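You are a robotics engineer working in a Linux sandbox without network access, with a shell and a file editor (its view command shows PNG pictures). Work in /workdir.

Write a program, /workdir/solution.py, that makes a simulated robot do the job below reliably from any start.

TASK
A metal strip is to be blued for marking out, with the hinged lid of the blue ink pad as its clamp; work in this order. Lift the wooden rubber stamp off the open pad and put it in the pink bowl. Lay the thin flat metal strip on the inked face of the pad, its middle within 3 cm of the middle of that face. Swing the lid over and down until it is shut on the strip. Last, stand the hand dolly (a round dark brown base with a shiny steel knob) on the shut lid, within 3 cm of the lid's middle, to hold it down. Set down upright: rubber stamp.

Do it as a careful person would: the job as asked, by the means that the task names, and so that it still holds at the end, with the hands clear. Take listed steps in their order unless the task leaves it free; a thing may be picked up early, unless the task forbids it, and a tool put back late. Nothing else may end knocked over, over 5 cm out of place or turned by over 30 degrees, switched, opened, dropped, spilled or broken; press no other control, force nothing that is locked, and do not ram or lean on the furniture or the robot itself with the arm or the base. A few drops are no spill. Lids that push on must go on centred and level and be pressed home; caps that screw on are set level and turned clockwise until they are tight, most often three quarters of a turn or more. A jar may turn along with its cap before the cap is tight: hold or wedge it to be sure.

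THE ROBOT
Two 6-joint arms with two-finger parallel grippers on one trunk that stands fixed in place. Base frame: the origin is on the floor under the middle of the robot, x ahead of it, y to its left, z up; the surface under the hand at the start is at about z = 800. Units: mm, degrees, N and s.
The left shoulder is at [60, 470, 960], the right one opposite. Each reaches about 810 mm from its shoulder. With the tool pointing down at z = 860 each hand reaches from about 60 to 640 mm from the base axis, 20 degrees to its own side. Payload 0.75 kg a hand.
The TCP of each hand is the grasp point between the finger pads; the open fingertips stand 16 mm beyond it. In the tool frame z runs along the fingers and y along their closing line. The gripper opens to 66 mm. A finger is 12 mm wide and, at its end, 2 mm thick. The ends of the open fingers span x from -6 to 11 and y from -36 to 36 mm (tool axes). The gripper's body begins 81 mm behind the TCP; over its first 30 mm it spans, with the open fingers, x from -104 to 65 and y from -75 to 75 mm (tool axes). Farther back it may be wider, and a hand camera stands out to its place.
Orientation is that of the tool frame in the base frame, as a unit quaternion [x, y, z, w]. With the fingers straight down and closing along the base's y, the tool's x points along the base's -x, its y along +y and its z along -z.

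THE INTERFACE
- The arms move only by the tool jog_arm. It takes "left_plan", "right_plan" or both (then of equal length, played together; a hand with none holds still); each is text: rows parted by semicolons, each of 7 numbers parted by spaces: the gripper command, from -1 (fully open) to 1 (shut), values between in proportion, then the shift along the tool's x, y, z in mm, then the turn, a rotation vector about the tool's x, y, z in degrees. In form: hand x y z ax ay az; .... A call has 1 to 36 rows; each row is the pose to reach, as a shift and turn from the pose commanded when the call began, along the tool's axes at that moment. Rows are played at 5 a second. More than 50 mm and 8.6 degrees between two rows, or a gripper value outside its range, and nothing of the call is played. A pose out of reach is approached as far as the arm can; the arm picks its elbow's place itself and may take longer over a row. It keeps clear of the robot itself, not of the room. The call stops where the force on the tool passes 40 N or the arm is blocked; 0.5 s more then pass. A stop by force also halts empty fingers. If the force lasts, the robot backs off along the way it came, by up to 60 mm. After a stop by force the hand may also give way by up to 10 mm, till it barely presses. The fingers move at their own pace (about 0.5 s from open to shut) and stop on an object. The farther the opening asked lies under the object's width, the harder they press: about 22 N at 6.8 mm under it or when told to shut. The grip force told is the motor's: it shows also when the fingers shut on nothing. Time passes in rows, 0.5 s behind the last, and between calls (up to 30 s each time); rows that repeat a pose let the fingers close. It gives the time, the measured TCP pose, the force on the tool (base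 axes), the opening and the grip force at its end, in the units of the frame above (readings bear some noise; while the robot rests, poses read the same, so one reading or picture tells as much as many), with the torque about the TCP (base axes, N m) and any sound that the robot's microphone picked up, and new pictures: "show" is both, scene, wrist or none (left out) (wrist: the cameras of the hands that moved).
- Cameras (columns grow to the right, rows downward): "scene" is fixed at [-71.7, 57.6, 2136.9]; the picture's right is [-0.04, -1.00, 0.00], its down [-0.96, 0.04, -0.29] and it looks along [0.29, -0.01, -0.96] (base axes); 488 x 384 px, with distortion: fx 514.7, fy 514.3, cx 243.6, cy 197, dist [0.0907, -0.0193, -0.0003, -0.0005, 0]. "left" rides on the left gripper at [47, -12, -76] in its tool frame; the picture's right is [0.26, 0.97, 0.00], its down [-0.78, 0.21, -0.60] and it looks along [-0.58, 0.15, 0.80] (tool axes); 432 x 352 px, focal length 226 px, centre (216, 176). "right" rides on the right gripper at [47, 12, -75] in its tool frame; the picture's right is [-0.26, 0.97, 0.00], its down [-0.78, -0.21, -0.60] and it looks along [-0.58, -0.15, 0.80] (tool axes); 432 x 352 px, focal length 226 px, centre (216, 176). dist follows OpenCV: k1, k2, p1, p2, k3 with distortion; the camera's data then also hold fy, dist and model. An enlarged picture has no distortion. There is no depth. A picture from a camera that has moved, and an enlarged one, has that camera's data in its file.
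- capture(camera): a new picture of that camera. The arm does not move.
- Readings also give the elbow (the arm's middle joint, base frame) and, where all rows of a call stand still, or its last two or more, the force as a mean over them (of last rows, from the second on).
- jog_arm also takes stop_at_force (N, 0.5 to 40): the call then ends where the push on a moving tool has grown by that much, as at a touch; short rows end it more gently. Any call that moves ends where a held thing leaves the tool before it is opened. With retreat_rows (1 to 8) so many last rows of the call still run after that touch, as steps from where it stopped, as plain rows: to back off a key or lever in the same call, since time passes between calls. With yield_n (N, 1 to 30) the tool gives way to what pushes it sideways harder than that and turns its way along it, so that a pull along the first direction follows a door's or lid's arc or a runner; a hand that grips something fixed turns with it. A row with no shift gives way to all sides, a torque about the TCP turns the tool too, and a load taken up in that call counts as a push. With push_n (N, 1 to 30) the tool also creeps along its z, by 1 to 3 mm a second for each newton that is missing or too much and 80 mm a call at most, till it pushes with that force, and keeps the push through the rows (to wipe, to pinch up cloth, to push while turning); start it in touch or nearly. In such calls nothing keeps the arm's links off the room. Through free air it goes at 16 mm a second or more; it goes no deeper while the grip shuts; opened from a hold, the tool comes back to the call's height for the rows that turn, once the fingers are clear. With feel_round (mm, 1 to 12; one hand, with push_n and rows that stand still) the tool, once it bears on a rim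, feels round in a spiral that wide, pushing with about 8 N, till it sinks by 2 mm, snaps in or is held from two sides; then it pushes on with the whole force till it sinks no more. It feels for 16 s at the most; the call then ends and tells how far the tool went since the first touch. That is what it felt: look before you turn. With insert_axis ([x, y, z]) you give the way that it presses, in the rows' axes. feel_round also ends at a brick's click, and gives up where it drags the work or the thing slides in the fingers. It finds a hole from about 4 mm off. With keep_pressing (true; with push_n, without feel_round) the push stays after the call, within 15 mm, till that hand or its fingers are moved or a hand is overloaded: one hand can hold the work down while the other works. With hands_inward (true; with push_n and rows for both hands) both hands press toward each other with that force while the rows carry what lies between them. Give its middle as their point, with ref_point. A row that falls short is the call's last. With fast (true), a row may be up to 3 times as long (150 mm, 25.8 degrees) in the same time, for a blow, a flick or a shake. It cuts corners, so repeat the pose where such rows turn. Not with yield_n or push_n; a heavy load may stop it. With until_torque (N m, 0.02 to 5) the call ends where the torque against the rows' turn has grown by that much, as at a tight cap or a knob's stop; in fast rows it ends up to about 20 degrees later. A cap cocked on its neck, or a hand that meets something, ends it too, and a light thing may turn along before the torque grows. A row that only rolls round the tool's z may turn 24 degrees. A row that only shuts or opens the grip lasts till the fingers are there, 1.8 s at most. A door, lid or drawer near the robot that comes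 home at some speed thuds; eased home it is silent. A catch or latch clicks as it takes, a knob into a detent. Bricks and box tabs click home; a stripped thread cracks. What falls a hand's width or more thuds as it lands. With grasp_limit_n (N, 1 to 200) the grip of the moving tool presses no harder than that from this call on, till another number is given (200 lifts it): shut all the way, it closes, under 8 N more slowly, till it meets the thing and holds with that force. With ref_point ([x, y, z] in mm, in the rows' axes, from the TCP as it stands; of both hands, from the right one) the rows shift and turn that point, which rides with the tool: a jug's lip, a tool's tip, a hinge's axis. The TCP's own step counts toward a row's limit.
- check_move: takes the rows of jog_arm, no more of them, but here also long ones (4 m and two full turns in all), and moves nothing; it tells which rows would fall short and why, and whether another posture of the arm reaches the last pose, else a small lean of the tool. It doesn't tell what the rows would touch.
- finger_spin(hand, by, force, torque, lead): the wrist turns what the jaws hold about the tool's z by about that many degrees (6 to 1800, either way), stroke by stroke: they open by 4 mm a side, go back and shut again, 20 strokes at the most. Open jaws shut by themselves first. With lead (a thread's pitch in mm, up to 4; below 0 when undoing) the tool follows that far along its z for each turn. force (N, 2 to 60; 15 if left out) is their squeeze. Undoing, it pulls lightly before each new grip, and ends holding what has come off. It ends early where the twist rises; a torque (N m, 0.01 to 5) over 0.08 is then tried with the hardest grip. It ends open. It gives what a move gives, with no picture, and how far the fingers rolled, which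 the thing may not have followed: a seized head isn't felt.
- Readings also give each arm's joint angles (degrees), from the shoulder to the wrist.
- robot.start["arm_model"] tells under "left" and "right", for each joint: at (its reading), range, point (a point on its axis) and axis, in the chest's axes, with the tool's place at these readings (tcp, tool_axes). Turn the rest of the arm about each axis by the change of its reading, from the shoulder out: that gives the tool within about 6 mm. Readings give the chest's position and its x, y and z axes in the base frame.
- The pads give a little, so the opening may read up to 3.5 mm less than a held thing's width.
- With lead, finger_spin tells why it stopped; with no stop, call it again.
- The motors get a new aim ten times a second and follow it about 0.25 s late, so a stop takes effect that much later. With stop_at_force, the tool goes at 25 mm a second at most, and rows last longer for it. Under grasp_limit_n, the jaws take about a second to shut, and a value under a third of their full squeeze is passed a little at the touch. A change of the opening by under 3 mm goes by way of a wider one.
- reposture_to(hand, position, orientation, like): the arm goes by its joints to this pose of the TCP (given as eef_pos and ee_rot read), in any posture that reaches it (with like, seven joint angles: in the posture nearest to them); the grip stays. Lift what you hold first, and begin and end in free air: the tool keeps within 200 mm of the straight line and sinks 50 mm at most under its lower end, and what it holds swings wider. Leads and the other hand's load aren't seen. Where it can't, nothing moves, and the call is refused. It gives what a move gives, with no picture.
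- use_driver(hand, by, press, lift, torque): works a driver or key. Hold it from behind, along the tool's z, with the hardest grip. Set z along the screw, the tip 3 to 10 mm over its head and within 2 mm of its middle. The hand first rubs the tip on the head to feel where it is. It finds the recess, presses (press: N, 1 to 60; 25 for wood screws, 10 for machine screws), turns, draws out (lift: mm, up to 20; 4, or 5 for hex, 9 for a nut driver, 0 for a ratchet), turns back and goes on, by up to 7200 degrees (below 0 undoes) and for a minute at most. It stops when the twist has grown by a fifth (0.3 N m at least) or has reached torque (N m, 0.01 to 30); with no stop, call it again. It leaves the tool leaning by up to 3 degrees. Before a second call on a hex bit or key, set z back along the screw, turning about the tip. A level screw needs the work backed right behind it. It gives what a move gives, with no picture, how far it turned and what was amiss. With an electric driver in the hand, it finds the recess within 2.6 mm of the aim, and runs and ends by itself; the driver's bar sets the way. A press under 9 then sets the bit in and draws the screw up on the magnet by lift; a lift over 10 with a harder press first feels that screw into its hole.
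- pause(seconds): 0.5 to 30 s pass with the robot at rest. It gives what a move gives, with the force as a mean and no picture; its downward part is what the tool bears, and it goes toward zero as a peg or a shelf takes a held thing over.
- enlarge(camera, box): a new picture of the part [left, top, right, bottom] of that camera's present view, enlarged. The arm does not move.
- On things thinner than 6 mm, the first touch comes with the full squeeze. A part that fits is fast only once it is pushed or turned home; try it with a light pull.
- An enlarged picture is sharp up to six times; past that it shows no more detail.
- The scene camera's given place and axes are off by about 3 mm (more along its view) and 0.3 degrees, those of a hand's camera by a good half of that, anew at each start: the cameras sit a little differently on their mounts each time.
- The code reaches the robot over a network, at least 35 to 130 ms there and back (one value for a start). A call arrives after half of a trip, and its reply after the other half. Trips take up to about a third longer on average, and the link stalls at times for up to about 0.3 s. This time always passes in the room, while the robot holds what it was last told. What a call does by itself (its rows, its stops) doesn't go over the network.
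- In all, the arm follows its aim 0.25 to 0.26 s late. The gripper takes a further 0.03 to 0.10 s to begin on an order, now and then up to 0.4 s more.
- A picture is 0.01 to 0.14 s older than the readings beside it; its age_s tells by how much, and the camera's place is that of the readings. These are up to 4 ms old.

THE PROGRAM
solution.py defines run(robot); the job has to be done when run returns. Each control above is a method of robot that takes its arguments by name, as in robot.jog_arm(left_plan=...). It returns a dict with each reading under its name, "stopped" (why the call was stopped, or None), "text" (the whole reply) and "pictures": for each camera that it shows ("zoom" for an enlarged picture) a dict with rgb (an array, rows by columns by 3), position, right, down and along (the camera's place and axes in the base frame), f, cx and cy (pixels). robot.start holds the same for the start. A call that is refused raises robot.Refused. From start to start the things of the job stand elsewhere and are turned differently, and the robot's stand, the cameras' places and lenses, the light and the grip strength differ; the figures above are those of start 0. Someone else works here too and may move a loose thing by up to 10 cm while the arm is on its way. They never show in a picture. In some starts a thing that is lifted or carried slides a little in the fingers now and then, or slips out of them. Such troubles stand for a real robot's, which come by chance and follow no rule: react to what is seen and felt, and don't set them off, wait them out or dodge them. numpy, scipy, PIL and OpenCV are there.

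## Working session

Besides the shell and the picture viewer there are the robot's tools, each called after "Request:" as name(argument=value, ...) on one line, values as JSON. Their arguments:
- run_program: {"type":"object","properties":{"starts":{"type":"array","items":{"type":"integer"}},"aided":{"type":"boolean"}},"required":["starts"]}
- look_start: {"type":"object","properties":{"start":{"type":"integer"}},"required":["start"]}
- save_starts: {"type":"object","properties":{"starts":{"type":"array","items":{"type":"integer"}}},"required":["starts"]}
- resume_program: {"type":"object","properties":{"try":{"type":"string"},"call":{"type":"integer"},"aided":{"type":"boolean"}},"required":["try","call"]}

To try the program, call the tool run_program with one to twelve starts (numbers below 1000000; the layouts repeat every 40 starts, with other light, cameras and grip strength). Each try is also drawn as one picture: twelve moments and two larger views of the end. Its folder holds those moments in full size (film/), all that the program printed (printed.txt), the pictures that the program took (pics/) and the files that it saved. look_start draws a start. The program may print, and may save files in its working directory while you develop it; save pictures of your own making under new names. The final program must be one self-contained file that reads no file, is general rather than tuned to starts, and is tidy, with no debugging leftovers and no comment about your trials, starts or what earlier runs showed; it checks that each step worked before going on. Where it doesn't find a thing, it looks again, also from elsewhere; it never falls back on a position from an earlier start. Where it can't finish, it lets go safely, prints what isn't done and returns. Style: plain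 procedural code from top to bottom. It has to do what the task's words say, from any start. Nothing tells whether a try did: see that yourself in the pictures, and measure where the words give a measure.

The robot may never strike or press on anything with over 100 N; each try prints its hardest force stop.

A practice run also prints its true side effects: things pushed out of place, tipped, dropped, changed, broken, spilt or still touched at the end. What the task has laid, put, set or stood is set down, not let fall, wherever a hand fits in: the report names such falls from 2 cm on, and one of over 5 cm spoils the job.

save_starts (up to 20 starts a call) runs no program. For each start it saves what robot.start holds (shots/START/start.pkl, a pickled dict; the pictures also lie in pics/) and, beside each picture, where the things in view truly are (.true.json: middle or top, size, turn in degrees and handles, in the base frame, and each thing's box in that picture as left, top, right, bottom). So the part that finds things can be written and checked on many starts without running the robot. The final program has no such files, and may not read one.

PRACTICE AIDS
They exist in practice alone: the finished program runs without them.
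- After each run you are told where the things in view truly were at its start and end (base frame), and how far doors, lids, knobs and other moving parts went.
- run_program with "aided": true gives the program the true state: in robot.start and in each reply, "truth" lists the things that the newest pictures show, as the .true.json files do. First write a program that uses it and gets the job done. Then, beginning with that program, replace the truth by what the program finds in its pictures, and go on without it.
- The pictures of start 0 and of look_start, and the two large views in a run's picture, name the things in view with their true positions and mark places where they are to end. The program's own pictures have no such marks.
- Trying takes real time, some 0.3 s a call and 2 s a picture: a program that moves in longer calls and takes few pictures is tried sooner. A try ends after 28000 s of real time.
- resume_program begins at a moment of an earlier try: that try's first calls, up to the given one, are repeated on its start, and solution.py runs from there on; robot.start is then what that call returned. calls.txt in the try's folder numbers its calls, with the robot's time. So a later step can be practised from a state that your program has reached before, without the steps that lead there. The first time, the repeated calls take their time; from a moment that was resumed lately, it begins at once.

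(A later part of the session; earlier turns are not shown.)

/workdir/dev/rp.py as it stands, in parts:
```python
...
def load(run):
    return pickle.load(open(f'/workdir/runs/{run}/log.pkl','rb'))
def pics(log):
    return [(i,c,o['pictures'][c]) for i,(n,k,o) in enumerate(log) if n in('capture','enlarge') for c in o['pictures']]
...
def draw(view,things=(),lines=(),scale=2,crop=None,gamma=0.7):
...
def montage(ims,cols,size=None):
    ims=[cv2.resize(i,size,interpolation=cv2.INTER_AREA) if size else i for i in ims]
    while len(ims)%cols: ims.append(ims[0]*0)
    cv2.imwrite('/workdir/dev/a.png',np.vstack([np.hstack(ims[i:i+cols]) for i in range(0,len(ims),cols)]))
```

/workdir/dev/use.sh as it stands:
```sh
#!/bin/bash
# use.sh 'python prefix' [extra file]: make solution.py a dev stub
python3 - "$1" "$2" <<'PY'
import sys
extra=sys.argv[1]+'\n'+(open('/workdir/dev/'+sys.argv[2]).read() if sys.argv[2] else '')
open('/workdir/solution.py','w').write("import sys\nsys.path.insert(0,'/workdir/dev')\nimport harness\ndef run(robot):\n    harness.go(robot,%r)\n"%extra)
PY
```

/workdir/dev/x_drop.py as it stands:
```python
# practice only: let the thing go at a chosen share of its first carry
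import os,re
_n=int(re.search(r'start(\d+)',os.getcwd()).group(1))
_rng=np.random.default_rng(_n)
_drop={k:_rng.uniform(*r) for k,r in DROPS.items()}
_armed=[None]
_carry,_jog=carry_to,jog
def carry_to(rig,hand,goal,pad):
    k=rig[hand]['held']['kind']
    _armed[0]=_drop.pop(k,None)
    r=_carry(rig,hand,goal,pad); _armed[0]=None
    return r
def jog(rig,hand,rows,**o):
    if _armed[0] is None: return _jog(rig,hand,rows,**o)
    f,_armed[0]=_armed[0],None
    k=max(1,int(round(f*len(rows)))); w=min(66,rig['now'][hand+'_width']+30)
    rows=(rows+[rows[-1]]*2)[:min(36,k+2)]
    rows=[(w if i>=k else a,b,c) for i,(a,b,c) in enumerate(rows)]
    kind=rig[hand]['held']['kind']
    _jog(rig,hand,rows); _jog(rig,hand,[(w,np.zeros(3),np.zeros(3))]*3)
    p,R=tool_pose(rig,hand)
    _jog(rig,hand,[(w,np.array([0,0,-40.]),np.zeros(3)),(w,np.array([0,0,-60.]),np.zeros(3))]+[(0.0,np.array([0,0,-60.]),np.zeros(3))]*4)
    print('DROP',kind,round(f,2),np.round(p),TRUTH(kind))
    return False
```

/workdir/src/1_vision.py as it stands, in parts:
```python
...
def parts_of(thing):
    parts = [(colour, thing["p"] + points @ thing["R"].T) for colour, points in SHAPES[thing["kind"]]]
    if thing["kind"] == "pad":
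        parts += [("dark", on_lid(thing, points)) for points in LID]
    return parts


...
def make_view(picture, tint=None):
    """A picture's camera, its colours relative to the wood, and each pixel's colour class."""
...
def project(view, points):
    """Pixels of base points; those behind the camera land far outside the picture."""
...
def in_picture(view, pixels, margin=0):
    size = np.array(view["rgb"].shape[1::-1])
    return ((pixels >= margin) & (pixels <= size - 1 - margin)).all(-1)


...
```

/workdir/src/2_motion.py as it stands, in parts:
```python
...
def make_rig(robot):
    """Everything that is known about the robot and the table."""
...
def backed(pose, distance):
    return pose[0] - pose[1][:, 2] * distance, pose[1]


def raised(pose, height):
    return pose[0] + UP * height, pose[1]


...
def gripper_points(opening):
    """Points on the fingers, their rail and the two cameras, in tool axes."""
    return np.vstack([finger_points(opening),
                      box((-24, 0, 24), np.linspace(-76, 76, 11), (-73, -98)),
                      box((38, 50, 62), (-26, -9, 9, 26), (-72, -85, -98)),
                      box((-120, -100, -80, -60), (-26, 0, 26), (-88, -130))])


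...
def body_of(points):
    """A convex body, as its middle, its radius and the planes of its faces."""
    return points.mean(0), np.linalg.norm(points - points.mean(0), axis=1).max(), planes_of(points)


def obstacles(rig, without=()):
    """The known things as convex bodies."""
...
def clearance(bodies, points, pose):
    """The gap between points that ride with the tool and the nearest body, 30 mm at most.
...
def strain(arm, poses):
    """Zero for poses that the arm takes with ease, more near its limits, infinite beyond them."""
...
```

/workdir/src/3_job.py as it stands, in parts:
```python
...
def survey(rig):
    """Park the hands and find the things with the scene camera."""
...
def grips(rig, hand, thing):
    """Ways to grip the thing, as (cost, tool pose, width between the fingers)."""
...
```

Request:
run_program(starts=[200,201,202,203,204,205,206,207,208,209,210,211], aided=true)

```text
start 200: the program ran to its end; ended at 80 s after 58 calls; force stops 0; side effects: none; picture: runs/031_start200/film.png
truly, at the start (base frame, mm): rubber stamp middle [390.0, 107.0, 851.0], turned -90.0 degrees; pink bowl top [531.0, -192.0, 804.0], turned 115.0 degrees; aluminium offcut middle [311.0, 246.0, 801.0], turned -90.0 degrees; ink pad middle [400.0, 107.0, 806.0], turned -90.0 degrees; ink pad lid middle [461.0, 107.0, 841.0], turned to 120.6 degrees (shut 0.0, open 170.0); hand dolly middle [286.0, 45.0, 831.0], turned 48.0 degrees; pink bowl middle [531.0, -192.0, 828.0], turned 115.0 degrees; wood chip middle [550.0, 277.0, 802.0], turned -90.0 degrees
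truly, at the end (base frame, mm): rubber stamp middle [533.0, -190.0, 842.0], turned -165.0 degrees; pink bowl top [532.0, -191.0, 804.0], turned 115.0 degrees; aluminium offcut middle [311.0, 246.0, 801.0], turned -90.0 degrees; ink pad middle [401.0, 106.0, 806.0], turned -90.0 degrees; ink pad lid middle [462.0, 106.0, 840.0], turned to 120.8 degrees (shut 0.0, open 170.0); hand dolly middle [286.0, 45.0, 831.0], turned 48.0 degrees; wood chip middle [550.0, 277.0, 802.0], turned -90.0 degrees; large loaf tin set middle [645.0, -550.0, 855.0], turned -90.0 degrees
truly, parts that move: ink pad lid turns from 0 (shut) to 170 (open) degrees: 120.6 at the start, 120.6 to 120.8 on the way, 120.8 at the end

start 201: the program ran to its end; ended at 59 s after 56 calls; force stops 0; side effects: stamp tipped; stamp was dropped, not set down; rubber stamp was let fall 7 cm into its place; picture: runs/031_start201/film.png
truly, at the start (base frame, mm): rubber stamp middle [490.0, 113.0, 851.0], turned -90.0 degrees; pink bowl top [675.0, -192.0, 804.0], turned -113.0 degrees; aluminium offcut middle [499.0, 324.0, 801.0], turned -90.0 degrees; ink pad middle [500.0, 113.0, 806.0], turned -90.0 degrees; ink pad lid middle [561.0, 113.0, 841.0], turned to 120.6 degrees (shut 0.0, open 170.0); hand dolly middle [324.0, 5.0, 831.0], turned -7.0 degrees
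truly, at the end (base frame, mm): rubber stamp middle [684.0, -200.0, 819.0], turned -125.0 degrees; pink bowl top [679.0, -196.0, 804.0], turned -113.0 degrees; aluminium offcut middle [499.0, 324.0, 801.0], turned -90.0 degrees; ink pad middle [500.0, 112.0, 806.0], turned -90.0 degrees; ink pad lid middle [562.0, 112.0, 840.0], turned to 120.9 degrees (shut 0.0, open 170.0); hand dolly middle [324.0, 5.0, 831.0], turned -7.0 degrees
truly, parts that move: ink pad lid turns from 0 (shut) to 170 (open) degrees: 120.6 at the start, 120.6 to 120.9 on the way, 120.9 at the end

start 202: the program ran to its end; ended at 217 s after 134 calls; force stops 0; side effects: none; picture: runs/031_start202/film.png
truly, at the start (base frame, mm): rubber stamp middle [561.0, -50.0, 851.0], turned -90.0 degrees; pink bowl top [699.0, -232.0, 804.0], turned 154.0 degrees; aluminium offcut middle [582.0, 106.0, 801.0], turned -90.0 degrees; ink pad middle [571.0, -50.0, 806.0], turned -90.0 degrees; ink pad lid middle [632.0, -50.0, 841.0], turned to 120.6 degrees (shut 0.0, open 170.0); hand dolly middle [353.0, -182.0, 831.0], turned -114.0 degrees; pink bowl middle [699.0, -232.0, 828.0], turned 154.0 degrees
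truly, at the end (base frame, mm): rubber stamp middle [700.0, -233.0, 842.0], turned 153.0 degrees; pink bowl top [699.0, -232.0, 804.0], turned 154.0 degrees; aluminium offcut middle [582.0, 106.0, 801.0], turned -90.0 degrees; ink pad middle [571.0, -50.0, 806.0], turned -90.0 degrees; ink pad lid middle [632.0, -50.0, 841.0], turned to 120.6 degrees (shut 0.0, open 170.0); hand dolly middle [353.0, -182.0, 831.0], turned -114.0 degrees
truly, parts that move: ink pad lid turns from 0 (shut) to 170 (open) degrees: 120.6 at the start, 120.6 to 120.6 on the way, 120.6 at the end

start 203: the program ran to its end; ended at 84 s after 49 calls; force stops 0; side effects: stamp tipped; stamp was dropped, not set down; rubber stamp was let fall 7 cm into its place; picture: runs/031_start203/film.png
truly, at the start (base frame, mm): rubber stamp middle [341.0, 100.0, 851.0], turned -90.0 degrees; pink bowl top [514.0, -37.0, 804.0], turned 56.0 degrees; aluminium offcut middle [471.0, 213.0, 801.0], turned -90.0 degrees; ink pad middle [351.0, 100.0, 806.0], turned -90.0 degrees; ink pad lid middle [412.0, 100.0, 841.0], turned to 120.6 degrees (shut 0.0, open 170.0); hand dolly middle [303.0, -28.0, 831.0], turned -83.0 degrees; pink bowl middle [514.0, -37.0, 828.0], turned 56.0 degrees; wood chip middle [501.0, 270.0, 802.0], turned -90.0 degrees
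truly, at the end (base frame, mm): rubber stamp middle [298.0, 52.0, 815.0], turned -165.0 degrees; pink bowl top [514.0, -37.0, 804.0], turned 56.0 degrees; aluminium offcut middle [471.0, 213.0, 801.0], turned -90.0 degrees; ink pad middle [351.0, 100.0, 806.0], turned -90.0 degrees; ink pad lid middle [412.0, 100.0, 840.0], turned to 121.0 degrees (shut 0.0, open 170.0); hand dolly middle [303.0, -28.0, 831.0], turned -83.0 degrees; wood chip middle [501.0, 270.0, 802.0], turned -90.0 degrees
truly, parts that move: ink pad lid turns from 0 (shut) to 170 (open) degrees: 120.6 at the start, 120.6 to 121 on the way, 121 at the end

start 204: the program ran to its end; ended at 74 s after 70 calls; force stops 0; side effects: none; picture: runs/031_start204/film.png
truly, at the start (base frame, mm): rubber stamp middle [512.0, 50.0, 851.0], turned -90.0 degrees; pink bowl top [707.0, -167.0, 804.0], turned 111.0 degrees; aluminium offcut middle [444.0, 232.0, 801.0], turned -90.0 degrees; ink pad middle [522.0, 50.0, 806.0], turned -90.0 degrees; ink pad lid middle [583.0, 50.0, 841.0], turned to 120.6 degrees (shut 0.0, open 170.0); hand dolly middle [392.0, -214.0, 831.0], turned -28.0 degrees; wood chip middle [672.0, 220.0, 802.0], turned -90.0 degrees; pink bowl middle [707.0, -167.0, 828.0], turned 111.0 degrees
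truly, at the end (base frame, mm): rubber stamp middle [709.0, -168.0, 842.0], turned -93.0 degrees; aluminium offcut middle [444.0, 232.0, 801.0], turned -90.0 degrees; ink pad middle [522.0, 50.0, 806.0], turned -90.0 degrees; ink pad lid middle [583.0, 50.0, 840.0], turned to 120.7 degrees (shut 0.0, open 170.0); hand dolly middle [392.0, -214.0, 831.0], turned -28.0 degrees
truly, parts that move: ink pad lid turns from 0 (shut) to 170 (open) degrees: 120.6 at the start, 120.6 to 120.7 on the way, 120.7 at the end

start 205: the program ran to its end; ended at 162 s after 99 calls; force stops 0; side effects: none; picture: runs/031_start205/film.png
truly, at the start (base frame, mm): rubber stamp middle [490.0, 161.0, 851.0], turned -90.0 degrees; pink bowl top [614.0, -70.0, 804.0], turned 0.0 degrees; aluminium offcut middle [580.0, 303.0, 801.0], turned -90.0 degrees; ink pad middle [500.0, 161.0, 806.0], turned -90.0 degrees; ink pad lid middle [561.0, 161.0, 841.0], turned to 120.6 degrees (shut 0.0, open 170.0); hand dolly middle [380.0, -41.0, 831.0], turned 87.0 degrees; pink bowl middle [614.0, -70.0, 828.0], turned 0.0 degrees; wood chip middle [650.0, 331.0, 802.0], turned -90.0 degrees
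truly, at the end (base frame, mm): rubber stamp middle [615.0, -68.0, 842.0], turned 145.0 degrees; pink bowl top [615.0, -69.0, 804.0], turned 0.0 degrees; aluminium offcut middle [580.0, 303.0, 801.0], turned -90.0 degrees; ink pad middle [501.0, 162.0, 806.0], turned -90.0 degrees; ink pad lid middle [562.0, 162.0, 840.0], turned to 120.9 degrees (shut 0.0, open 170.0); hand dolly middle [380.0, -41.0, 831.0], turned 87.0 degrees
truly, parts that move: ink pad lid turns from 0 (shut) to 170 (open) degrees: 120.6 at the start, 120.6 to 120.9 on the way, 120.9 at the end

start 206: the program ran to its end; ended at 83 s after 53 calls; force stops 0; side effects: none; picture: runs/031_start206/film.png
truly, at the start (base frame, mm): rubber stamp middle [624.0, 150.0, 851.0], turned -90.0 degrees; pink bowl top [595.0, -77.0, 804.0], turned -78.0 degrees; aluminium offcut middle [623.0, 285.0, 801.0], turned -90.0 degrees; ink pad middle [634.0, 150.0, 806.0], turned -90.0 degrees; ink pad lid middle [695.0, 150.0, 841.0], turned to 120.6 degrees (shut 0.0, open 170.0); hand dolly middle [478.0, 138.0, 831.0], turned 27.0 degrees; pink bowl middle [595.0, -77.0, 828.0], turned -78.0 degrees
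truly, at the end (base frame, mm): rubber stamp middle [594.0, -77.0, 842.0], turned -131.0 degrees; pink bowl top [596.0, -76.0, 804.0], turned -77.0 degrees; aluminium offcut middle [623.0, 285.0, 801.0], turned -90.0 degrees; ink pad middle [633.0, 150.0, 806.0], turned -90.0 degrees; ink pad lid middle [695.0, 151.0, 840.0], turned to 121.5 degrees (shut 0.0, open 170.0); hand dolly middle [478.0, 138.0, 831.0], turned 27.0 degrees
truly, parts that move: ink pad lid turns from 0 (shut) to 170 (open) degrees: 120.6 at the start, 120.6 to 121.5 on the way, 121.5 at the end

start 207: the program ran to its end; ended at 204 s after 126 calls; force stops 0; side effects: none; picture: runs/031_start207/film.png
truly, at the start (base frame, mm): rubber stamp middle [440.0, 62.0, 851.0], turned -90.0 degrees; pink bowl top [656.0, -114.0, 804.0], turned 23.0 degrees; aluminium offcut middle [409.0, 240.0, 801.0], turned -90.0 degrees; ink pad middle [450.0, 62.0, 806.0], turned -90.0 degrees; ink pad lid middle [511.0, 62.0, 841.0], turned to 120.6 degrees (shut 0.0, open 170.0); hand dolly middle [313.0, 55.0, 831.0], turned 180.0 degrees; pink bowl middle [656.0, -114.0, 828.0], turned 23.0 degrees; wood chip middle [600.0, 232.0, 802.0], turned -90.0 degrees
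truly, at the end (base frame, mm): rubber stamp middle [655.0, -116.0, 842.0], turned 125.0 degrees; pink bowl top [656.0, -114.0, 804.0], turned 23.0 degrees; aluminium offcut middle [409.0, 240.0, 801.0], turned -90.0 degrees; ink pad middle [450.0, 62.0, 806.0], turned -90.0 degrees; ink pad lid middle [512.0, 62.0, 840.0], turned to 120.8 degrees (shut 0.0, open 170.0); hand dolly middle [313.0, 55.0, 831.0], turned 180.0 degrees
truly, parts that move: ink pad lid turns from 0 (shut) to 170 (open) degrees: 120.6 at the start, 120.6 to 120.8 on the way, 120.8 at the end

start 208: the program ran to its end; ended at 68 s after 53 calls; force stops 0; side effects: rubber stamp was let fall 4 cm into its place; picture: runs/031_start208/film.png
truly, at the start (base frame, mm): rubber stamp middle [355.0, 50.0, 851.0], turned -90.0 degrees; pink bowl top [567.0, -172.0, 804.0], turned 17.0 degrees; aluminium offcut middle [275.0, 100.0, 801.0], turned -90.0 degrees; ink pad middle [365.0, 50.0, 806.0], turned -90.0 degrees; ink pad lid middle [426.0, 50.0, 841.0], turned to 120.6 degrees (shut 0.0, open 170.0); hand dolly middle [271.0, 35.0, 831.0], turned 21.0 degrees; wood chip middle [515.0, 220.0, 802.0], turned -90.0 degrees; pink bowl middle [567.0, -172.0, 828.0], turned 17.0 degrees
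truly, at the end (base frame, mm): rubber stamp middle [566.0, -172.0, 842.0], turned -129.0 degrees; pink bowl top [567.0, -172.0, 804.0], turned 18.0 degrees; aluminium offcut middle [275.0, 100.0, 801.0], turned -90.0 degrees; ink pad middle [365.0, 49.0, 806.0], turned -90.0 degrees; ink pad lid middle [427.0, 50.0, 840.0], turned to 120.7 degrees (shut 0.0, open 170.0); hand dolly middle [271.0, 35.0, 831.0], turned 21.0 degrees; wood chip middle [515.0, 220.0, 802.0], turned -90.0 degrees
truly, parts that move: ink pad lid turns from 0 (shut) to 170 (open) degrees: 120.6 at the start, 120.6 to 120.7 on the way, 120.7 at the end

start 209: the program ran to its end; ended at 133 s after 88 calls; force stops 0; side effects: none; picture: runs/031_start209/film.png
truly, at the start (base frame, mm): rubber stamp middle [490.0, 11.0, 851.0], turned -90.0 degrees; pink bowl top [638.0, -132.0, 804.0], turned -87.0 degrees; aluminium offcut middle [569.0, 126.0, 801.0], turned -90.0 degrees; ink pad middle [500.0, 11.0, 806.0], turned -90.0 degrees; ink pad lid middle [561.0, 11.0, 841.0], turned to 120.6 degrees (shut 0.0, open 170.0); hand dolly middle [352.0, -96.0, 831.0], turned -5.0 degrees; pink bowl middle [638.0, -132.0, 828.0], turned -87.0 degrees
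truly, at the end (base frame, mm): rubber stamp middle [503.0, -52.0, 846.0], turned -94.0 degrees; pink bowl top [638.0, -132.0, 804.0], turned -87.0 degrees; aluminium offcut middle [569.0, 126.0, 801.0], turned -90.0 degrees; ink pad middle [501.0, 19.0, 806.0], turned -89.0 degrees; ink pad lid middle [564.0, 20.0, 839.0], turned to 123.4 degrees (shut 0.0, open 170.0); hand dolly middle [352.0, -96.0, 831.0], turned -5.0 degrees
truly, parts that move: ink pad lid turns from 0 (shut) to 170 (open) degrees: 120.6 at the start, 120.6 to 123.4 on the way, 123.4 at the end

start 210: the program ran to its end; ended at 189 s after 114 calls; force stops 0; side effects: none; picture: runs/031_start210/film.png
truly, at the start (base frame, mm): rubber stamp middle [440.0, -16.0, 851.0], turned -90.0 degrees; pink bowl top [653.0, -169.0, 804.0], turned 144.0 degrees; aluminium offcut middle [451.0, 223.0, 801.0], turned -90.0 degrees; ink pad middle [450.0, -16.0, 806.0], turned -90.0 degrees; ink pad lid middle [511.0, -16.0, 841.0], turned to 120.6 degrees (shut 0.0, open 170.0); hand dolly middle [292.0, -101.0, 831.0], turned -143.0 degrees; wood chip middle [600.0, 154.0, 802.0], turned -90.0 degrees
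truly, at the end (base frame, mm): rubber stamp middle [655.0, -171.0, 842.0], turned -124.0 degrees; pink bowl top [654.0, -170.0, 804.0], turned 145.0 degrees; aluminium offcut middle [451.0, 223.0, 801.0], turned -90.0 degrees; ink pad middle [450.0, -17.0, 806.0], turned -90.0 degrees; ink pad lid middle [512.0, -17.0, 840.0], turned to 121.5 degrees (shut 0.0, open 170.0); hand dolly middle [292.0, -101.0, 831.0], turned -143.0 degrees
truly, parts that move: ink pad lid turns from 0 (shut) to 170 (open) degrees: 120.6 at the start, 120.6 to 121.5 on the way, 121.5 at the end

start 211: the program ran to its end; ended at 75 s after 57 calls; force stops 0; side effects: none; picture: runs/031_start211/film.png
truly, at the start (base frame, mm): rubber stamp middle [501.0, 50.0, 851.0], turned -90.0 degrees; pink bowl top [658.0, -169.0, 804.0], turned -116.0 degrees; aluminium offcut middle [594.0, 184.0, 801.0], turned -90.0 degrees; ink pad middle [511.0, 50.0, 806.0], turned -90.0 degrees; ink pad lid middle [572.0, 50.0, 841.0], turned to 120.6 degrees (shut 0.0, open 170.0); hand dolly middle [377.0, -184.0, 831.0], turned 25.0 degrees; wood chip middle [661.0, 220.0, 802.0], turned -90.0 degrees
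truly, at the end (base frame, mm): rubber stamp middle [658.0, -168.0, 842.0], turned -114.0 degrees; pink bowl top [658.0, -169.0, 804.0], turned -116.0 degrees; aluminium offcut middle [594.0, 184.0, 801.0], turned -90.0 degrees; ink pad middle [511.0, 50.0, 806.0], turned -90.0 degrees; ink pad lid middle [572.0, 50.0, 840.0], turned to 120.6 degrees (shut 0.0, open 170.0); hand dolly middle [377.0, -184.0, 831.0], turned 25.0 degrees
truly, parts that move: ink pad lid turns from 0 (shut) to 170 (open) degrees: 120.6 at the start, 120.6 to 120.6 on the way, 120.6 at the end
```

```bash
cd /workdir && for d in runs/031*; do echo "== $d $(grep -c STEP $d/debug.txt)"; grep -h "^DROP\|hang\|^!!\|Not done\|Trace" $d/debug.txt | grep -v thud | cut -c1-130 | head -7; done
```

```text
== runs/031_start200 2
DROP stamp 0.65 [467. -94. 941.] [([450.0, -79.0, 838.0], -106.0, 0)]
== runs/031_start201 6
DROP stamp 0.99 [ 670. -185.  928.] [([684.0, -200.0, 819.0], -125.0, 90)]
Not done: the stamp does not stand in the bowl
== runs/031_start202 4
DROP stamp 0.35 [ 597. -143.  914.] [([567.0, -208.0, 822.0], 86.0, 110)]
  hang 14 110.6 0.93 26.2 [([395.0, -20.0, 888.0], 86.0, 110)]
  hang 8 110.6 0.94 26.4 [([395.0, -19.0, 888.0], 86.0, 110)]
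  hang 5 110.3 0.93 26.4 [([395.0, -19.0, 888.0], 86.0, 110)]
  hang 3 109.5 0.94 26.6 [([395.0, -19.0, 887.0], 86.0, 109)]
  hang 2 109.4 0.94 26.6 [([395.0, -19.0, 887.0], 86.0, 109)]
  hang 1 10.5 0.93 26.4 [([394.0, -34.0, 858.0], -95.0, 11)]
== runs/031_start203 6
DROP stamp 0.78 [469. -20. 936.] [([298.0, 52.0, 815.0], -165.0, 90)]
Not done: the stamp does not stand in the bowl
== runs/031_start204 3
DROP stamp 0.54 [592. -80. 920.] [([577.0, -72.0, 838.0], -102.0, 0)]
== runs/031_start205 3
DROP stamp 0.91 [400.  76. 923.] [([358.0, 99.0, 815.0], -102.0, 90)]
  hang 14 63.5 0.79 28.5 [([463.0, 34.0, 859.0], -100.0, 65)]
  hang 8 63.4 0.82 28.7 [([463.0, 34.0, 859.0], -100.0, 65)]
  hang 5 61.8 0.85 28.9 [([463.0, 35.0, 857.0], -100.0, 63)]
  hang 3 8.8 0.84 28.9 [([443.0, 36.0, 844.0], -97.0, 8)]
== runs/031_start206 2
DROP stamp 0.86 [415.   6. 932.] [([414.0, 14.0, 838.0], -112.0, 0)]
== runs/031_start207 3
DROP stamp 0.28 [464. -44. 889.] [([413.0, -100.0, 822.0], 63.0, 110)]
  hang 14 109.5 0.93 26.2 [([492.0, -107.0, 883.0], 61.0, 109)]
  hang 8 109.7 0.92 26.4 [([492.0, -107.0, 880.0], 61.0, 109)]
  hang 5 109.6 0.93 26.4 [([492.0, -107.0, 880.0], 61.0, 109)]
  hang 3 22.7 0.92 26.4 [([487.0, -118.0, 852.0], -118.0, 22)]
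  hang 2 22.6 0.92 26.4 [([487.0, -118.0, 852.0], -118.0, 22)]
  hang 1 22.4 0.93 26.4 [([487.0, -118.0, 852.0], -118.0, 22)]
== runs/031_start208 2
DROP stamp 0.95 [ 568. -171.  924.] [([552.0, -162.0, 842.0], -124.0, 0)]
== runs/031_start209 6
DROP stamp 0.29 [514. -62. 919.] [([500.0, -59.0, 847.0], -96.0, 22)]
Not done: the stamp does not stand in the bowl
== runs/031_start210 3
DROP stamp 0.72 [ 588. -155.  937.] [([504.0, -154.0, 815.0], -86.0, 90)]
  hang 14 88.5 0.83 26.2 [([346.0, 1.0, 878.0], -84.0, 89)]
  hang 8 88.4 0.82 26.4 [([345.0, 1.0, 877.0], -84.0, 89)]
  hang 5 84.5 0.77 26.4 [([345.0, 2.0, 876.0], -84.0, 86)]
  hang 3 15.2 0.83 26.4 [([329.0, 0.0, 855.0], -83.0, 14)]
  hang 2 15.1 0.83 26.4 [([329.0, 0.0, 855.0], -83.0, 13)]
  hang 1 15.0 0.84 26.4 [([329.0, 0.0, 855.0], -83.0, 13)]
== runs/031_start211 2
DROP stamp 0.45 [568. -85. 911.] [([540.0, -60.0, 838.0], -100.0, 0)]
```

```bash
cd /workdir && for n in 201 203 209 208; do echo "== $n"; sed -n '/^DROP/,$p' runs/031_start$n/debug.txt | grep -v "scene pad\|scene bowl\|scene strip\|scene dolly\|locate" | cut -c1-140 | head -16; done
```

```text
== 201
DROP stamp 0.99 [ 670. -185.  928.] [([684.0, -200.0, 819.0], -125.0, 90)]
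  LOST
  scene stamp [ 653.5 -173.   818.5] -39.9 0.0 0.81 [ 81.4 -58.    0. ]
STEP stamp 2 clock 41.1
  scene stamp [ 653.4 -173.   818.5] -39.5 0.0 0.82 [ 81.6 -57.8   0. ]
STEP stamp 3 clock 41.1
  scene stamp [ 653.5 -172.9  818.5] -39.3 0.0 0.81 [ 81.4 -58.    0. ]
STEP stamp 4 clock 41.1
  scene stamp [ 653.5 -173.   818.5] -39.9 0.0 0.82 [ 81.5 -57.9   0. ]
STEP stamp 5 clock 41.1
  scene stamp [ 653.4 -173.   818.5] -39.9 0.0 0.82 [ 81.6 -57.8   0. ]
STEP stamp 6 clock 41.1
  scene stamp [ 653.5 -173.   818.5] -39.4 0.0 0.82 [ 81.5 -57.9   0. ]
Not done: the stamp does not stand in the bowl
== 203
DROP stamp 0.78 [469. -20. 936.] [([298.0, 52.0, 815.0], -165.0, 90)]
  LOST
  scene stamp [310.9  20.5 814.5] -66.7 0.0 0.99 [-24.9  96.8  -0. ]
STEP stamp 2 clock 38.5
  scene stamp [310.8  20.5 814.5] -74.1 0.0 0.99 [-25.   96.8  -0. ]
STEP stamp 3 clock 38.5
  scene stamp [310.9  20.5 814.5] -66.8 0.0 0.99 [-25.1  96.8  -0. ]
STEP stamp 4 clock 38.5
  scene stamp [310.9  20.5 814.5] -75.3 0.0 0.99 [-25.1  96.8  -0. ]
STEP stamp 5 clock 38.5
  scene stamp [311.   20.5 814.5] -74.4 0.0 0.99 [-25.1  96.8  -0. ]
STEP stamp 6 clock 38.5
  scene stamp [310.8  20.4 814.5] -74.2 0.0 0.99 [-25.   96.8  -0. ]
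Not done: the stamp does not stand in the bowl
== 209
DROP stamp 0.29 [514. -62. 919.] [([500.0, -59.0, 847.0], -96.0, 22)]
  LOST
  scene stamp [499.1 -51.6 800. ] 175.3 0.0 0.84
STEP stamp 2 clock 34.2
pick stamp right 34.5 z [ 38.4  36.5 -84.8] 28.0 54.0 [ 637.3 -134.9  804. ]
  sight stamp [2.8 1.7 0.2] [ 0.  -0.  -7.3] 0.39
  scene stamp [499.1 -51.6 800. ] 175.3 0.0 0.84
STEP stamp 3 clock 50.9
pick stamp right 41.1 z [ 48.6  21.2 -84.8] 28.0 54.0 [ 637.3 -134.9  804. ]
  sight stamp [ 4.2 -0.2  0.5] [  0.   -0.  -13.1] 0.45
  sight stamp [ 0.5 -4.7 -1.4] [-0. -0. -0.] 0.35
  scene stamp [501.5 -45.  800. ] 178.0 0.0 0.87
STEP stamp 4 clock 72.5
pick stamp right 41.1 z [ 23.3  47.6 -84.8] 28.0 54.0 [ 637.3 -134.9  804. ]
  sight stamp [  5.2 -13.8   0.6] [ 0.   0.  -0.6] 0.57
  scene stamp [501.5 -46.9 800. ] 178.1 0.0 0.91
== 208
DROP stamp 0.95 [ 568. -171.  924.] [([552.0, -162.0, 842.0], -124.0, 0)]
  LOST
  scene stamp [ 556.7 -165.8  804. ] 140.0 0.0 0.85
STEP stamp 2 clock 38.2
pick stamp right 12.0 z [ 17.7  10.9 -97.8] 28.0 54.0 [ 567.1 -174.3  804. ]
  sight stamp [-0.2  0.9 -0.7] [-0.  -0.   4.6] 0.98
  sight stamp [ 0.3  0.4 -0.9] [-0.  -0.   0.7] 0.94
  miss [ 0.1  1.2 -0.8]
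  width 25.9 32.7
  hold [ 3.2 -1.7  2. ] [ 1.  -1.4 -1.5] 0.89 26.6
  hold [ 3.5 -0.7  1.6] [ 0.7  1.1 -0.1] 0.85 26.6
  sight bowl [ 0.5 -2.   0.6] [ 0. -0. -0.] 0.79
  touch True [ 2.   0.6 -0.3] tilt 0.6
  scene stamp [ 570.6 -175.8  804. ] 135.1 0.0 0.86
```

```bash
cd /workdir && python - <<'EOF'
exec(open('dev/rp.py').read())
ims=[]
for n,pos in ((201,[684,-200,819]),(203,[298,52,815]),(209,[500,-59,847])):
    log=load(f'031_start{n}'); P=pics(log); tint=make_view(P[0][2])['tint']
    z=[q for q in P if q[1]=='zoom' and in_picture(v:=make_view(q[2],tint),project(v,np.array(pos,float)),60)]
    z=[q for q in z if q[0]>18][0]
    ims.append(draw(make_view(z[2],tint),scale=2,crop=(pos,420,400)))
montage(ims,3)
EOF
```

```text
(no output)
```

View /workdir/dev/a.png

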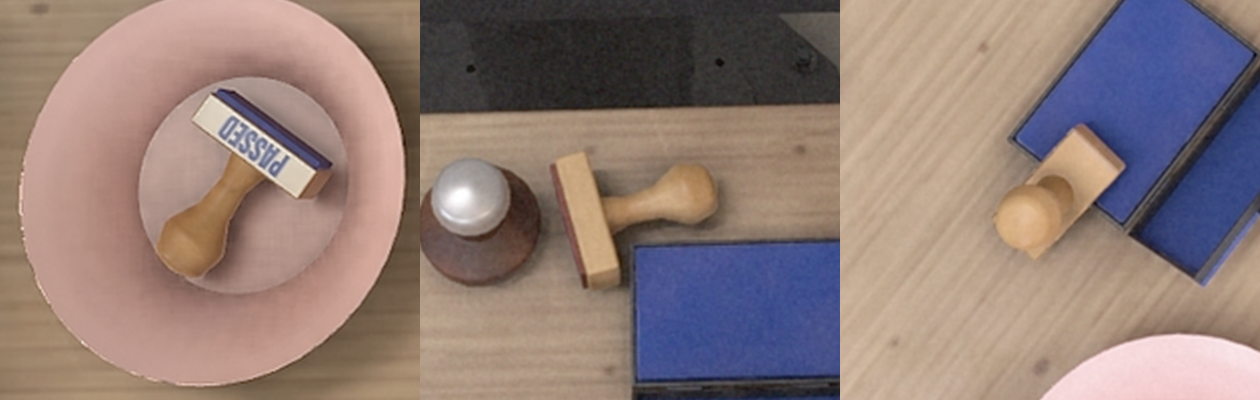

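```bash
cd /workdir && cat > dev/st.py <<'EOF'
"""rebuild the rig as a survey would leave it at some call of a run: state(run, call)"""
exec(open('/workdir/dev/rp.py').read())
class Fake:
    def __init__(s,log,i): s.log=log; s.start=log[0][2]; s.i=i
    def capture(s,camera):
        s.j=[j for j in range(s.i,len(s.log)) if s.log[j][0]=='capture' and s.log[j][1]['camera']==camera][0]; return s.log[s.j][2]
    def enlarge(s,camera,box):
        c=[]
        for j in range(s.j+1,len(s.log)):
            if s.log[j][0]=='enlarge': c.append(j)
            elif c or s.log[j][0]!='capture': break
        return s.log[min(c,key=lambda j:np.abs(np.array(s.log[j][1]['box'])-box).sum())][2]
def drop_call(log):
    return [i for i,(n,k,o) in enumerate(log) if n=='capture' and k['camera']=='scene'][1]
def state(run,call=None,fell=()):
    global park
    log=load(run); r=Fake(log,0); rig=make_rig(r); pk=park; park=lambda *a:None
    with contextlib.redirect_stdout(io.StringIO()): survey(rig)
    rig['fell']|=set(fell); r.i=call or drop_call(log); survey(rig); park=pk
    return rig
import contextlib,io,time
EOF
python - <<'EOF'
exec(open('dev/st.py').read())
for n in (201,203):
    rig=state(f'031_start{n}',fell=['stamp']); thing=rig['things']['stamp']
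    bodies=obstacles(rig,['stamp']); bodies.append(body_of(parts_of(thing)[0][1]))
    out=[]
    for hand in HANDS:
        for cost,pose,width in grips(rig,hand,thing):
            s=strain(rig[hand],[pose,backed(pose,70),raised(pose,40)])
            if np.isfinite(s):
                out.append((round(cost+s),hand,(pose[1][:,2]*100).round(),[round(min(clearance(bodies,gripper_points(o),backed(pose,b)) for b in (0,20,45)),1) for o in (54,42,36)],round(clearance(bodies,gripper_points(36),backed(pose,5)),1)))
    print(n,len(out))
    for o in sorted(out,key=lambda o:o[0])[:8]: print(o)
EOF
```

```text
  scene pad [498.3 118.8 800. ] 0.1 120.64 1.0
  scene bowl [ 677.3 -189.4  800. ] 0.0 0.0 1.0
  scene stamp [ 653.5 -173.   818.5] -39.9 0.0 0.81 [ 81.4 -58.    0. ]
  scene strip [496.7 331.5 800. ] 0.3 0.0 1.0
  scene dolly [321.7  11.3 800. ] -0.0 0.0 0.95
201 2
(99, 'right', array([ 76., -32., -56.]), [np.float64(-31.3), np.float64(-31.3), np.float64(-31.3)], np.float64(-28.5))
(103, 'right', array([ 76., -32., -56.]), [np.float64(-2.3), np.float64(-2.3), np.float64(-4.0)], np.float64(-2.3))
  scene pad [354.7 106.4 800. ] -0.4 120.69 0.99
  scene bowl [516.8 -31.3 800. ] 0.0 0.0 0.93
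  scene stamp [310.9  20.5 814.5] -66.7 0.0 0.99 [-24.9  96.8  -0. ]
  scene strip [474.9 219.1 800. ] -0.8 0.0 1.0
  scene dolly [305.9 -22.3 800. ] 0.0 0.0 0.93
203 145
(0, 'left', array([   0.,   -0., -100.]), [np.float64(-4.5), np.float64(-0.5), np.float64(-0.1)], np.float64(2.5))
(0, 'left', array([   0.,   -0., -100.]), [np.float64(-4.5), np.float64(-0.5), np.float64(-0.1)], np.float64(2.5))
(0, 'left', array([   0.,   -0., -100.]), [np.float64(-4.5), np.float64(-0.5), np.float64(-0.1)], np.float64(2.5))
(0, 'left', array([  -0.,   -0., -100.]), [np.float64(-4.5), np.float64(-0.5), np.float64(-0.1)], np.float64(2.5))
(0, 'left', array([   0.,   -0., -100.]), [np.float64(-4.5), np.float64(-0.5), np.float64(-0.1)], np.float64(2.5))
(4, 'left', array([   1.,   -7., -100.]), [np.float64(-4.7), np.float64(-0.8), np.float64(-0.2)], np.float64(2.7))
(6, 'left', array([   4.,   -6., -100.]), [np.float64(-5.4), np.float64(-0.5), np.float64(0.3)], np.float64(2.6))
(7, 'left', array([  -2.,   -7., -100.]), [np.float64(-3.9), np.float64(-1.3), np.float64(-0.1)], np.float64(2.3))
```

```bash
cd /workdir && dev/use.sh "DROPS={'strip':(0.55,0.95)}; STEPS={k:STEPS[k] for k in ('stamp','strip')}; MOST_TRIES=5" x_drop.py
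```

```text
(no output)
```

Request:
run_program(starts=[212,213,214,215,216,217,218,219,220,221], aided=true)

```text
start 212: the program ran to its end; ended at 118 s after 92 calls; force stops 0; side effects: none; picture: runs/032_start212/film.png
truly, at the start (base frame, mm): rubber stamp middle [390.0, 136.0, 851.0], turned -90.0 degrees; pink bowl top [531.0, -100.0, 804.0], turned 18.0 degrees; aluminium offcut middle [326.0, 308.0, 801.0], turned -90.0 degrees; ink pad middle [400.0, 136.0, 806.0], turned -90.0 degrees; ink pad lid middle [461.0, 136.0, 841.0], turned to 120.6 degrees (shut 0.0, open 170.0); hand dolly middle [269.0, 8.0, 831.0], turned -83.0 degrees; pink bowl middle [531.0, -100.0, 828.0], turned 18.0 degrees; wood chip middle [550.0, 306.0, 802.0], turned -90.0 degrees
truly, at the end (base frame, mm): rubber stamp middle [531.0, -99.0, 842.0], turned -113.0 degrees; pink bowl top [532.0, -99.0, 804.0], turned 18.0 degrees; aluminium offcut middle [394.0, 135.0, 814.0], turned -63.0 degrees; ink pad middle [397.0, 135.0, 806.0], turned -89.0 degrees; ink pad lid middle [461.0, 137.0, 839.0], turned to 125.2 degrees (shut 0.0, open 170.0); hand dolly middle [269.0, 8.0, 831.0], turned -83.0 degrees; wood chip middle [550.0, 306.0, 802.0], turned -90.0 degrees; large loaf tin set middle [645.0, -450.0, 855.0], turned -90.0 degrees
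truly, parts that move: ink pad lid turns from 0 (shut) to 170 (open) degrees: 120.6 at the start, 120.6 to 125.2 on the way, 125.2 at the end

start 213: the program ran to its end; ended at 134 s after 93 calls; force stops 0; side effects: ink pad was pushed out of place; picture: runs/032_start213/film.png
truly, at the start (base frame, mm): rubber stamp middle [372.0, 0.0, 851.0], turned -90.0 degrees; pink bowl top [596.0, -157.0, 804.0], turned -63.0 degrees; aluminium offcut middle [467.0, 265.0, 801.0], turned -90.0 degrees; ink pad middle [382.0, 0.0, 806.0], turned -90.0 degrees; ink pad lid middle [443.0, 0.0, 841.0], turned to 120.6 degrees (shut 0.0, open 170.0); hand dolly middle [271.0, -149.0, 831.0], turned -163.0 degrees; wood chip middle [532.0, 170.0, 802.0], turned -90.0 degrees; pink bowl middle [596.0, -157.0, 828.0], turned -63.0 degrees
truly, at the end (base frame, mm): rubber stamp middle [597.0, -156.0, 842.0], turned -112.0 degrees; pink bowl top [597.0, -157.0, 804.0], turned -62.0 degrees; aluminium offcut middle [317.0, -57.0, 814.0], turned -114.0 degrees; ink pad middle [315.0, -57.0, 806.0], turned -81.0 degrees; ink pad lid middle [384.0, -47.0, 831.0], turned to 139.3 degrees (shut 0.0, open 170.0); hand dolly middle [271.0, -149.0, 831.0], turned -163.0 degrees
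truly, parts that move: ink pad lid turns from 0 (shut) to 170 (open) degrees: 120.6 at the start, 120.6 to 139.3 on the way, 139.3 at the end

start 214: the program ran to its end; ended at 142 s after 115 calls; force stops 0; side effects: none; picture: runs/032_start214/film.png
truly, at the start (base frame, mm): rubber stamp middle [409.0, 0.0, 851.0], turned -90.0 degrees; pink bowl top [527.0, -230.0, 804.0], turned 167.0 degrees; aluminium offcut middle [522.0, 121.0, 801.0], turned -90.0 degrees; ink pad middle [419.0, 0.0, 806.0], turned -90.0 degrees; ink pad lid middle [480.0, 0.0, 841.0], turned to 120.6 degrees (shut 0.0, open 170.0); hand dolly middle [296.0, -159.0, 831.0], turned 2.0 degrees; wood chip middle [569.0, 170.0, 802.0], turned -90.0 degrees; pink bowl middle [527.0, -230.0, 828.0], turned 167.0 degrees
truly, at the end (base frame, mm): rubber stamp middle [528.0, -229.0, 842.0], turned -115.0 degrees; aluminium offcut middle [414.0, 1.0, 814.0], turned 107.0 degrees; ink pad middle [415.0, 1.0, 806.0], turned -90.0 degrees; ink pad lid middle [477.0, 1.0, 840.0], turned to 122.3 degrees (shut 0.0, open 170.0); hand dolly middle [296.0, -159.0, 831.0], turned 2.0 degrees; pink bowl middle [528.0, -230.0, 828.0], turned 167.0 degrees
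truly, parts that move: ink pad lid turns from 0 (shut) to 170 (open) degrees: 120.6 at the start, 120.6 to 122.3 on the way, 122.3 at the end

start 215: the program ran to its end; ended at 131 s after 100 calls; force stops 0; side effects: none; picture: runs/032_start215/film.png
truly, at the start (base frame, mm): rubber stamp middle [490.0, 100.0, 851.0], turned -90.0 degrees; pink bowl top [617.0, -125.0, 804.0], turned -131.0 degrees; aluminium offcut middle [398.0, 138.0, 801.0], turned -90.0 degrees; ink pad middle [500.0, 100.0, 806.0], turned -90.0 degrees; ink pad lid middle [561.0, 100.0, 841.0], turned to 120.6 degrees (shut 0.0, open 170.0); hand dolly middle [411.0, -5.0, 831.0], turned -95.0 degrees; pink bowl middle [617.0, -125.0, 828.0], turned -131.0 degrees
truly, at the end (base frame, mm): rubber stamp middle [618.0, -125.0, 842.0], turned -128.0 degrees; pink bowl top [618.0, -125.0, 804.0], turned -131.0 degrees; aluminium offcut middle [503.0, 97.0, 814.0], turned 119.0 degrees; ink pad middle [501.0, 97.0, 806.0], turned -89.0 degrees; ink pad lid middle [563.0, 98.0, 840.0], turned to 122.3 degrees (shut 0.0, open 170.0); hand dolly middle [411.0, -5.0, 831.0], turned -95.0 degrees
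truly, parts that move: ink pad lid turns from 0 (shut) to 170 (open) degrees: 120.6 at the start, 120.6 to 122.3 on the way, 122.3 at the end

start 216: the program ran to its end; ended at 148 s after 117 calls; force stops 0; side effects: none; picture: runs/032_start216/film.png
truly, at the start (base frame, mm): rubber stamp middle [398.0, 50.0, 851.0], turned -90.0 degrees; pink bowl top [586.0, -59.0, 804.0], turned -62.0 degrees; aluminium offcut middle [310.0, 132.0, 801.0], turned -90.0 degrees; ink pad middle [408.0, 50.0, 806.0], turned -90.0 degrees; ink pad lid middle [469.0, 50.0, 841.0], turned to 120.6 degrees (shut 0.0, open 170.0); hand dolly middle [350.0, -98.0, 831.0], turned 12.0 degrees; pink bowl middle [586.0, -59.0, 828.0], turned -62.0 degrees; wood chip middle [558.0, 220.0, 802.0], turned -90.0 degrees
truly, at the end (base frame, mm): rubber stamp middle [582.0, -56.0, 842.0], turned -111.0 degrees; aluminium offcut middle [390.0, 32.0, 814.0], turned -123.0 degrees; ink pad middle [388.0, 35.0, 806.0], turned -88.0 degrees; ink pad lid middle [452.0, 37.0, 838.0], turned to 126.0 degrees (shut 0.0, open 170.0); hand dolly middle [350.0, -98.0, 831.0], turned 12.0 degrees
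truly, parts that move: ink pad lid turns from 0 (shut) to 170 (open) degrees: 120.6 at the start, 120.6 to 126 on the way, 126 at the end

start 217: the program ran to its end; ended at 117 s after 93 calls; force stops 0; side effects: none; picture: runs/032_start217/film.png
truly, at the start (base frame, mm): rubber stamp middle [390.0, 110.0, 851.0], turned -90.0 degrees; pink bowl top [558.0, -135.0, 804.0], turned -40.0 degrees; aluminium offcut middle [403.0, 348.0, 801.0], turned -90.0 degrees; ink pad middle [400.0, 110.0, 806.0], turned -90.0 degrees; ink pad lid middle [461.0, 110.0, 841.0], turned to 120.6 degrees (shut 0.0, open 170.0); hand dolly middle [280.0, 86.0, 831.0], turned 71.0 degrees; wood chip middle [550.0, 280.0, 802.0], turned -90.0 degrees; pink bowl middle [558.0, -135.0, 828.0], turned -40.0 degrees
truly, at the end (base frame, mm): rubber stamp middle [555.0, -136.0, 842.0], turned -117.0 degrees; pink bowl top [559.0, -135.0, 804.0], turned -40.0 degrees; aluminium offcut middle [410.0, 113.0, 814.0], turned -65.0 degrees; ink pad middle [409.0, 114.0, 806.0], turned -91.0 degrees; ink pad lid middle [472.0, 113.0, 839.0], turned to 123.2 degrees (shut 0.0, open 170.0); hand dolly middle [280.0, 86.0, 831.0], turned 71.0 degrees; wood chip middle [550.0, 280.0, 802.0], turned -90.0 degrees; large loaf tin set middle [645.0, -500.0, 855.0], turned -90.0 degrees
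truly, parts that move: ink pad lid turns from 0 (shut) to 170 (open) degrees: 120.6 at the start, 120.6 to 123.2 on the way, 123.2 at the end

start 218: the program ran to its end; ended at 123 s after 93 calls; force stops 0; side effects: offcut tipped; picture: runs/032_start218/film.png
truly, at the start (base frame, mm): rubber stamp middle [548.0, 50.0, 851.0], turned -90.0 degrees; pink bowl top [644.0, -189.0, 804.0], turned 10.0 degrees; aluminium offcut middle [490.0, 71.0, 801.0], turned -90.0 degrees; ink pad middle [558.0, 50.0, 806.0], turned -90.0 degrees; ink pad lid middle [619.0, 50.0, 841.0], turned to 120.6 degrees (shut 0.0, open 170.0); hand dolly middle [363.0, -1.0, 831.0], turned -176.0 degrees
truly, at the end (base frame, mm): rubber stamp middle [644.0, -188.0, 842.0], turned -131.0 degrees; pink bowl top [644.0, -189.0, 804.0], turned 10.0 degrees; aluminium offcut middle [557.0, 48.0, 814.0], turned -111.0 degrees; ink pad middle [557.0, 47.0, 806.0], turned -90.0 degrees; ink pad lid middle [619.0, 47.0, 840.0], turned to 122.4 degrees (shut 0.0, open 170.0); hand dolly middle [363.0, -1.0, 831.0], turned -176.0 degrees
truly, parts that move: ink pad lid turns from 0 (shut) to 170 (open) degrees: 120.6 at the start, 120.6 to 122.4 on the way, 122.4 at the end

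start 219: the program ran to its end; ended at 132 s after 105 calls; force stops 0; side effects: none; picture: runs/032_start219/film.png
truly, at the start (base frame, mm): rubber stamp middle [280.0, 0.0, 851.0], turned -90.0 degrees; pink bowl top [494.0, -168.0, 804.0], turned 150.0 degrees; aluminium offcut middle [300.0, 189.0, 801.0], turned -90.0 degrees; ink pad middle [290.0, 0.0, 806.0], turned -90.0 degrees; ink pad lid middle [351.0, 0.0, 841.0], turned to 120.6 degrees (shut 0.0, open 170.0); hand dolly middle [273.0, -259.0, 831.0], turned 45.0 degrees; wood chip middle [440.0, 170.0, 802.0], turned -90.0 degrees; pink bowl middle [494.0, -168.0, 828.0], turned 150.0 degrees
truly, at the end (base frame, mm): rubber stamp middle [495.0, -170.0, 842.0], turned -121.0 degrees; pink bowl top [493.0, -169.0, 804.0], turned 150.0 degrees; aluminium offcut middle [299.0, 7.0, 814.0], turned 116.0 degrees; ink pad middle [299.0, 7.0, 806.0], turned -92.0 degrees; ink pad lid middle [362.0, 5.0, 839.0], turned to 123.1 degrees (shut 0.0, open 170.0); hand dolly middle [273.0, -259.0, 831.0], turned 45.0 degrees; wood chip middle [440.0, 170.0, 802.0], turned -90.0 degrees; pink bowl middle [493.0, -169.0, 828.0], turned 150.0 degrees; large loaf tin set middle [645.0, -550.0, 855.0], turned -90.0 degrees
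truly, parts that move: ink pad lid turns from 0 (shut) to 170 (open) degrees: 120.6 at the start, 120.6 to 123.1 on the way, 123.1 at the end

start 220: the program ran to its end; ended at 134 s after 110 calls; force stops 0; side effects: none; picture: runs/032_start220/film.png
truly, at the start (base frame, mm): rubber stamp middle [390.0, 184.0, 851.0], turned -90.0 degrees; pink bowl top [586.0, 24.0, 804.0], turned -169.0 degrees; aluminium offcut middle [249.0, 318.0, 801.0], turned -90.0 degrees; ink pad middle [400.0, 184.0, 806.0], turned -90.0 degrees; ink pad lid middle [461.0, 184.0, 841.0], turned to 120.6 degrees (shut 0.0, open 170.0); hand dolly middle [315.0, 80.0, 831.0], turned 0.0 degrees; pink bowl middle [586.0, 24.0, 828.0], turned -169.0 degrees
truly, at the end (base frame, mm): rubber stamp middle [587.0, 23.0, 842.0], turned -69.0 degrees; aluminium offcut middle [389.0, 178.0, 814.0], turned -111.0 degrees; ink pad middle [390.0, 179.0, 806.0], turned -87.0 degrees; ink pad lid middle [454.0, 181.0, 838.0], turned to 127.0 degrees (shut 0.0, open 170.0); hand dolly middle [315.0, 80.0, 831.0], turned 0.0 degrees; wood chip middle [550.0, 354.0, 802.0], turned -90.0 degrees; large loaf tin set middle [645.0, -500.0, 855.0], turned -90.0 degrees
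truly, parts that move: ink pad lid turns from 0 (shut) to 170 (open) degrees: 120.6 at the start, 120.6 to 127 on the way, 127 at the end

start 221: the program ran to its end; ended at 148 s after 114 calls; force stops 0; side effects: none; picture: runs/032_start221/film.png
truly, at the start (base frame, mm): rubber stamp middle [440.0, 117.0, 851.0], turned -90.0 degrees; pink bowl top [628.0, -69.0, 804.0], turned 31.0 degrees; aluminium offcut middle [436.0, 296.0, 801.0], turned -90.0 degrees; ink pad middle [450.0, 117.0, 806.0], turned -90.0 degrees; ink pad lid middle [511.0, 117.0, 841.0], turned to 120.6 degrees (shut 0.0, open 170.0); hand dolly middle [368.0, -157.0, 831.0], turned -102.0 degrees; pink bowl middle [628.0, -69.0, 828.0], turned 31.0 degrees
truly, at the end (base frame, mm): rubber stamp middle [629.0, -68.0, 842.0], turned -112.0 degrees; aluminium offcut middle [440.0, 116.0, 814.0], turned 71.0 degrees; ink pad middle [447.0, 114.0, 806.0], turned -90.0 degrees; ink pad lid middle [509.0, 114.0, 840.0], turned to 122.4 degrees (shut 0.0, open 170.0); hand dolly middle [368.0, -157.0, 831.0], turned -102.0 degrees
truly, parts that move: ink pad lid turns from 0 (shut) to 170 (open) degrees: 120.6 at the start, 120.6 to 122.4 on the way, 122.4 at the end
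```

```bash
cd /workdir && for d in runs/032*; do echo "== $d $(grep -c 'STEP strip' $d/debug.txt) $(sed -n '/^DROP/,$p' $d/debug.txt | grep  'width\|scene strip' | awk '{printf "%s ", ($1=="width") ? "w" $2 : $NF}')"; grep -h "^DROP\|hang\|^!!\|Not done\|Trace" $d/debug.txt | grep -v thud | cut -c1-130 | head -7; done
```

```text
== runs/032_start212 2 0.99 w14.8 1.0 
DROP strip 0.78 [381. 144. 865.] [([368.0, 162.0, 814.0], -68.0, 0)]
== runs/032_start213 2 1.0 w48.8 1.0 
DROP strip 0.81 [376.  23. 855.] [([339.0, 20.0, 801.0], -163.0, 0)]
== runs/032_start214 3 1.0 w14.8 1.0 
DROP strip 0.59 [424.  93. 842.] [([430.0, 111.0, 801.0], -177.0, 0)]
== runs/032_start215 3 1.0 w14.9 1.0 
DROP strip 0.91 [493. 111. 849.] [([481.0, 118.0, 814.0], 149.0, 0)]
== runs/032_start216 3 1.0 w0.0 1.0 w48.9 1.0 
DROP strip 0.92 [408.  49. 864.] [([390.0, 59.0, 814.0], -71.0, 0)]
== runs/032_start217 2 1.0 w14.9 1.0 
DROP strip 0.89 [406. 107. 871.] [([387.0, 139.0, 814.0], -70.0, 0)]
== runs/032_start218 2 1.0 w48.8 1.0 
DROP strip 0.94 [552.  52. 866.] [([504.0, 53.0, 801.0], -96.0, 180)]
== runs/032_start219 3 1.0 w14.8 1.0 
DROP strip 0.83 [281.  11. 845.] [([283.0, 37.0, 814.0], 133.0, 0)]
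== runs/032_start220 3 1.0 w0.0 1.0 w49.0 1.0 
DROP strip 0.91 [401. 181. 863.] [([383.0, 194.0, 814.0], -59.0, 0)]
== runs/032_start221 3 0.79 w15.0 1.0 
DROP strip 0.73 [416. 143. 848.] [([406.0, 157.0, 811.0], 175.0, 21)]
```

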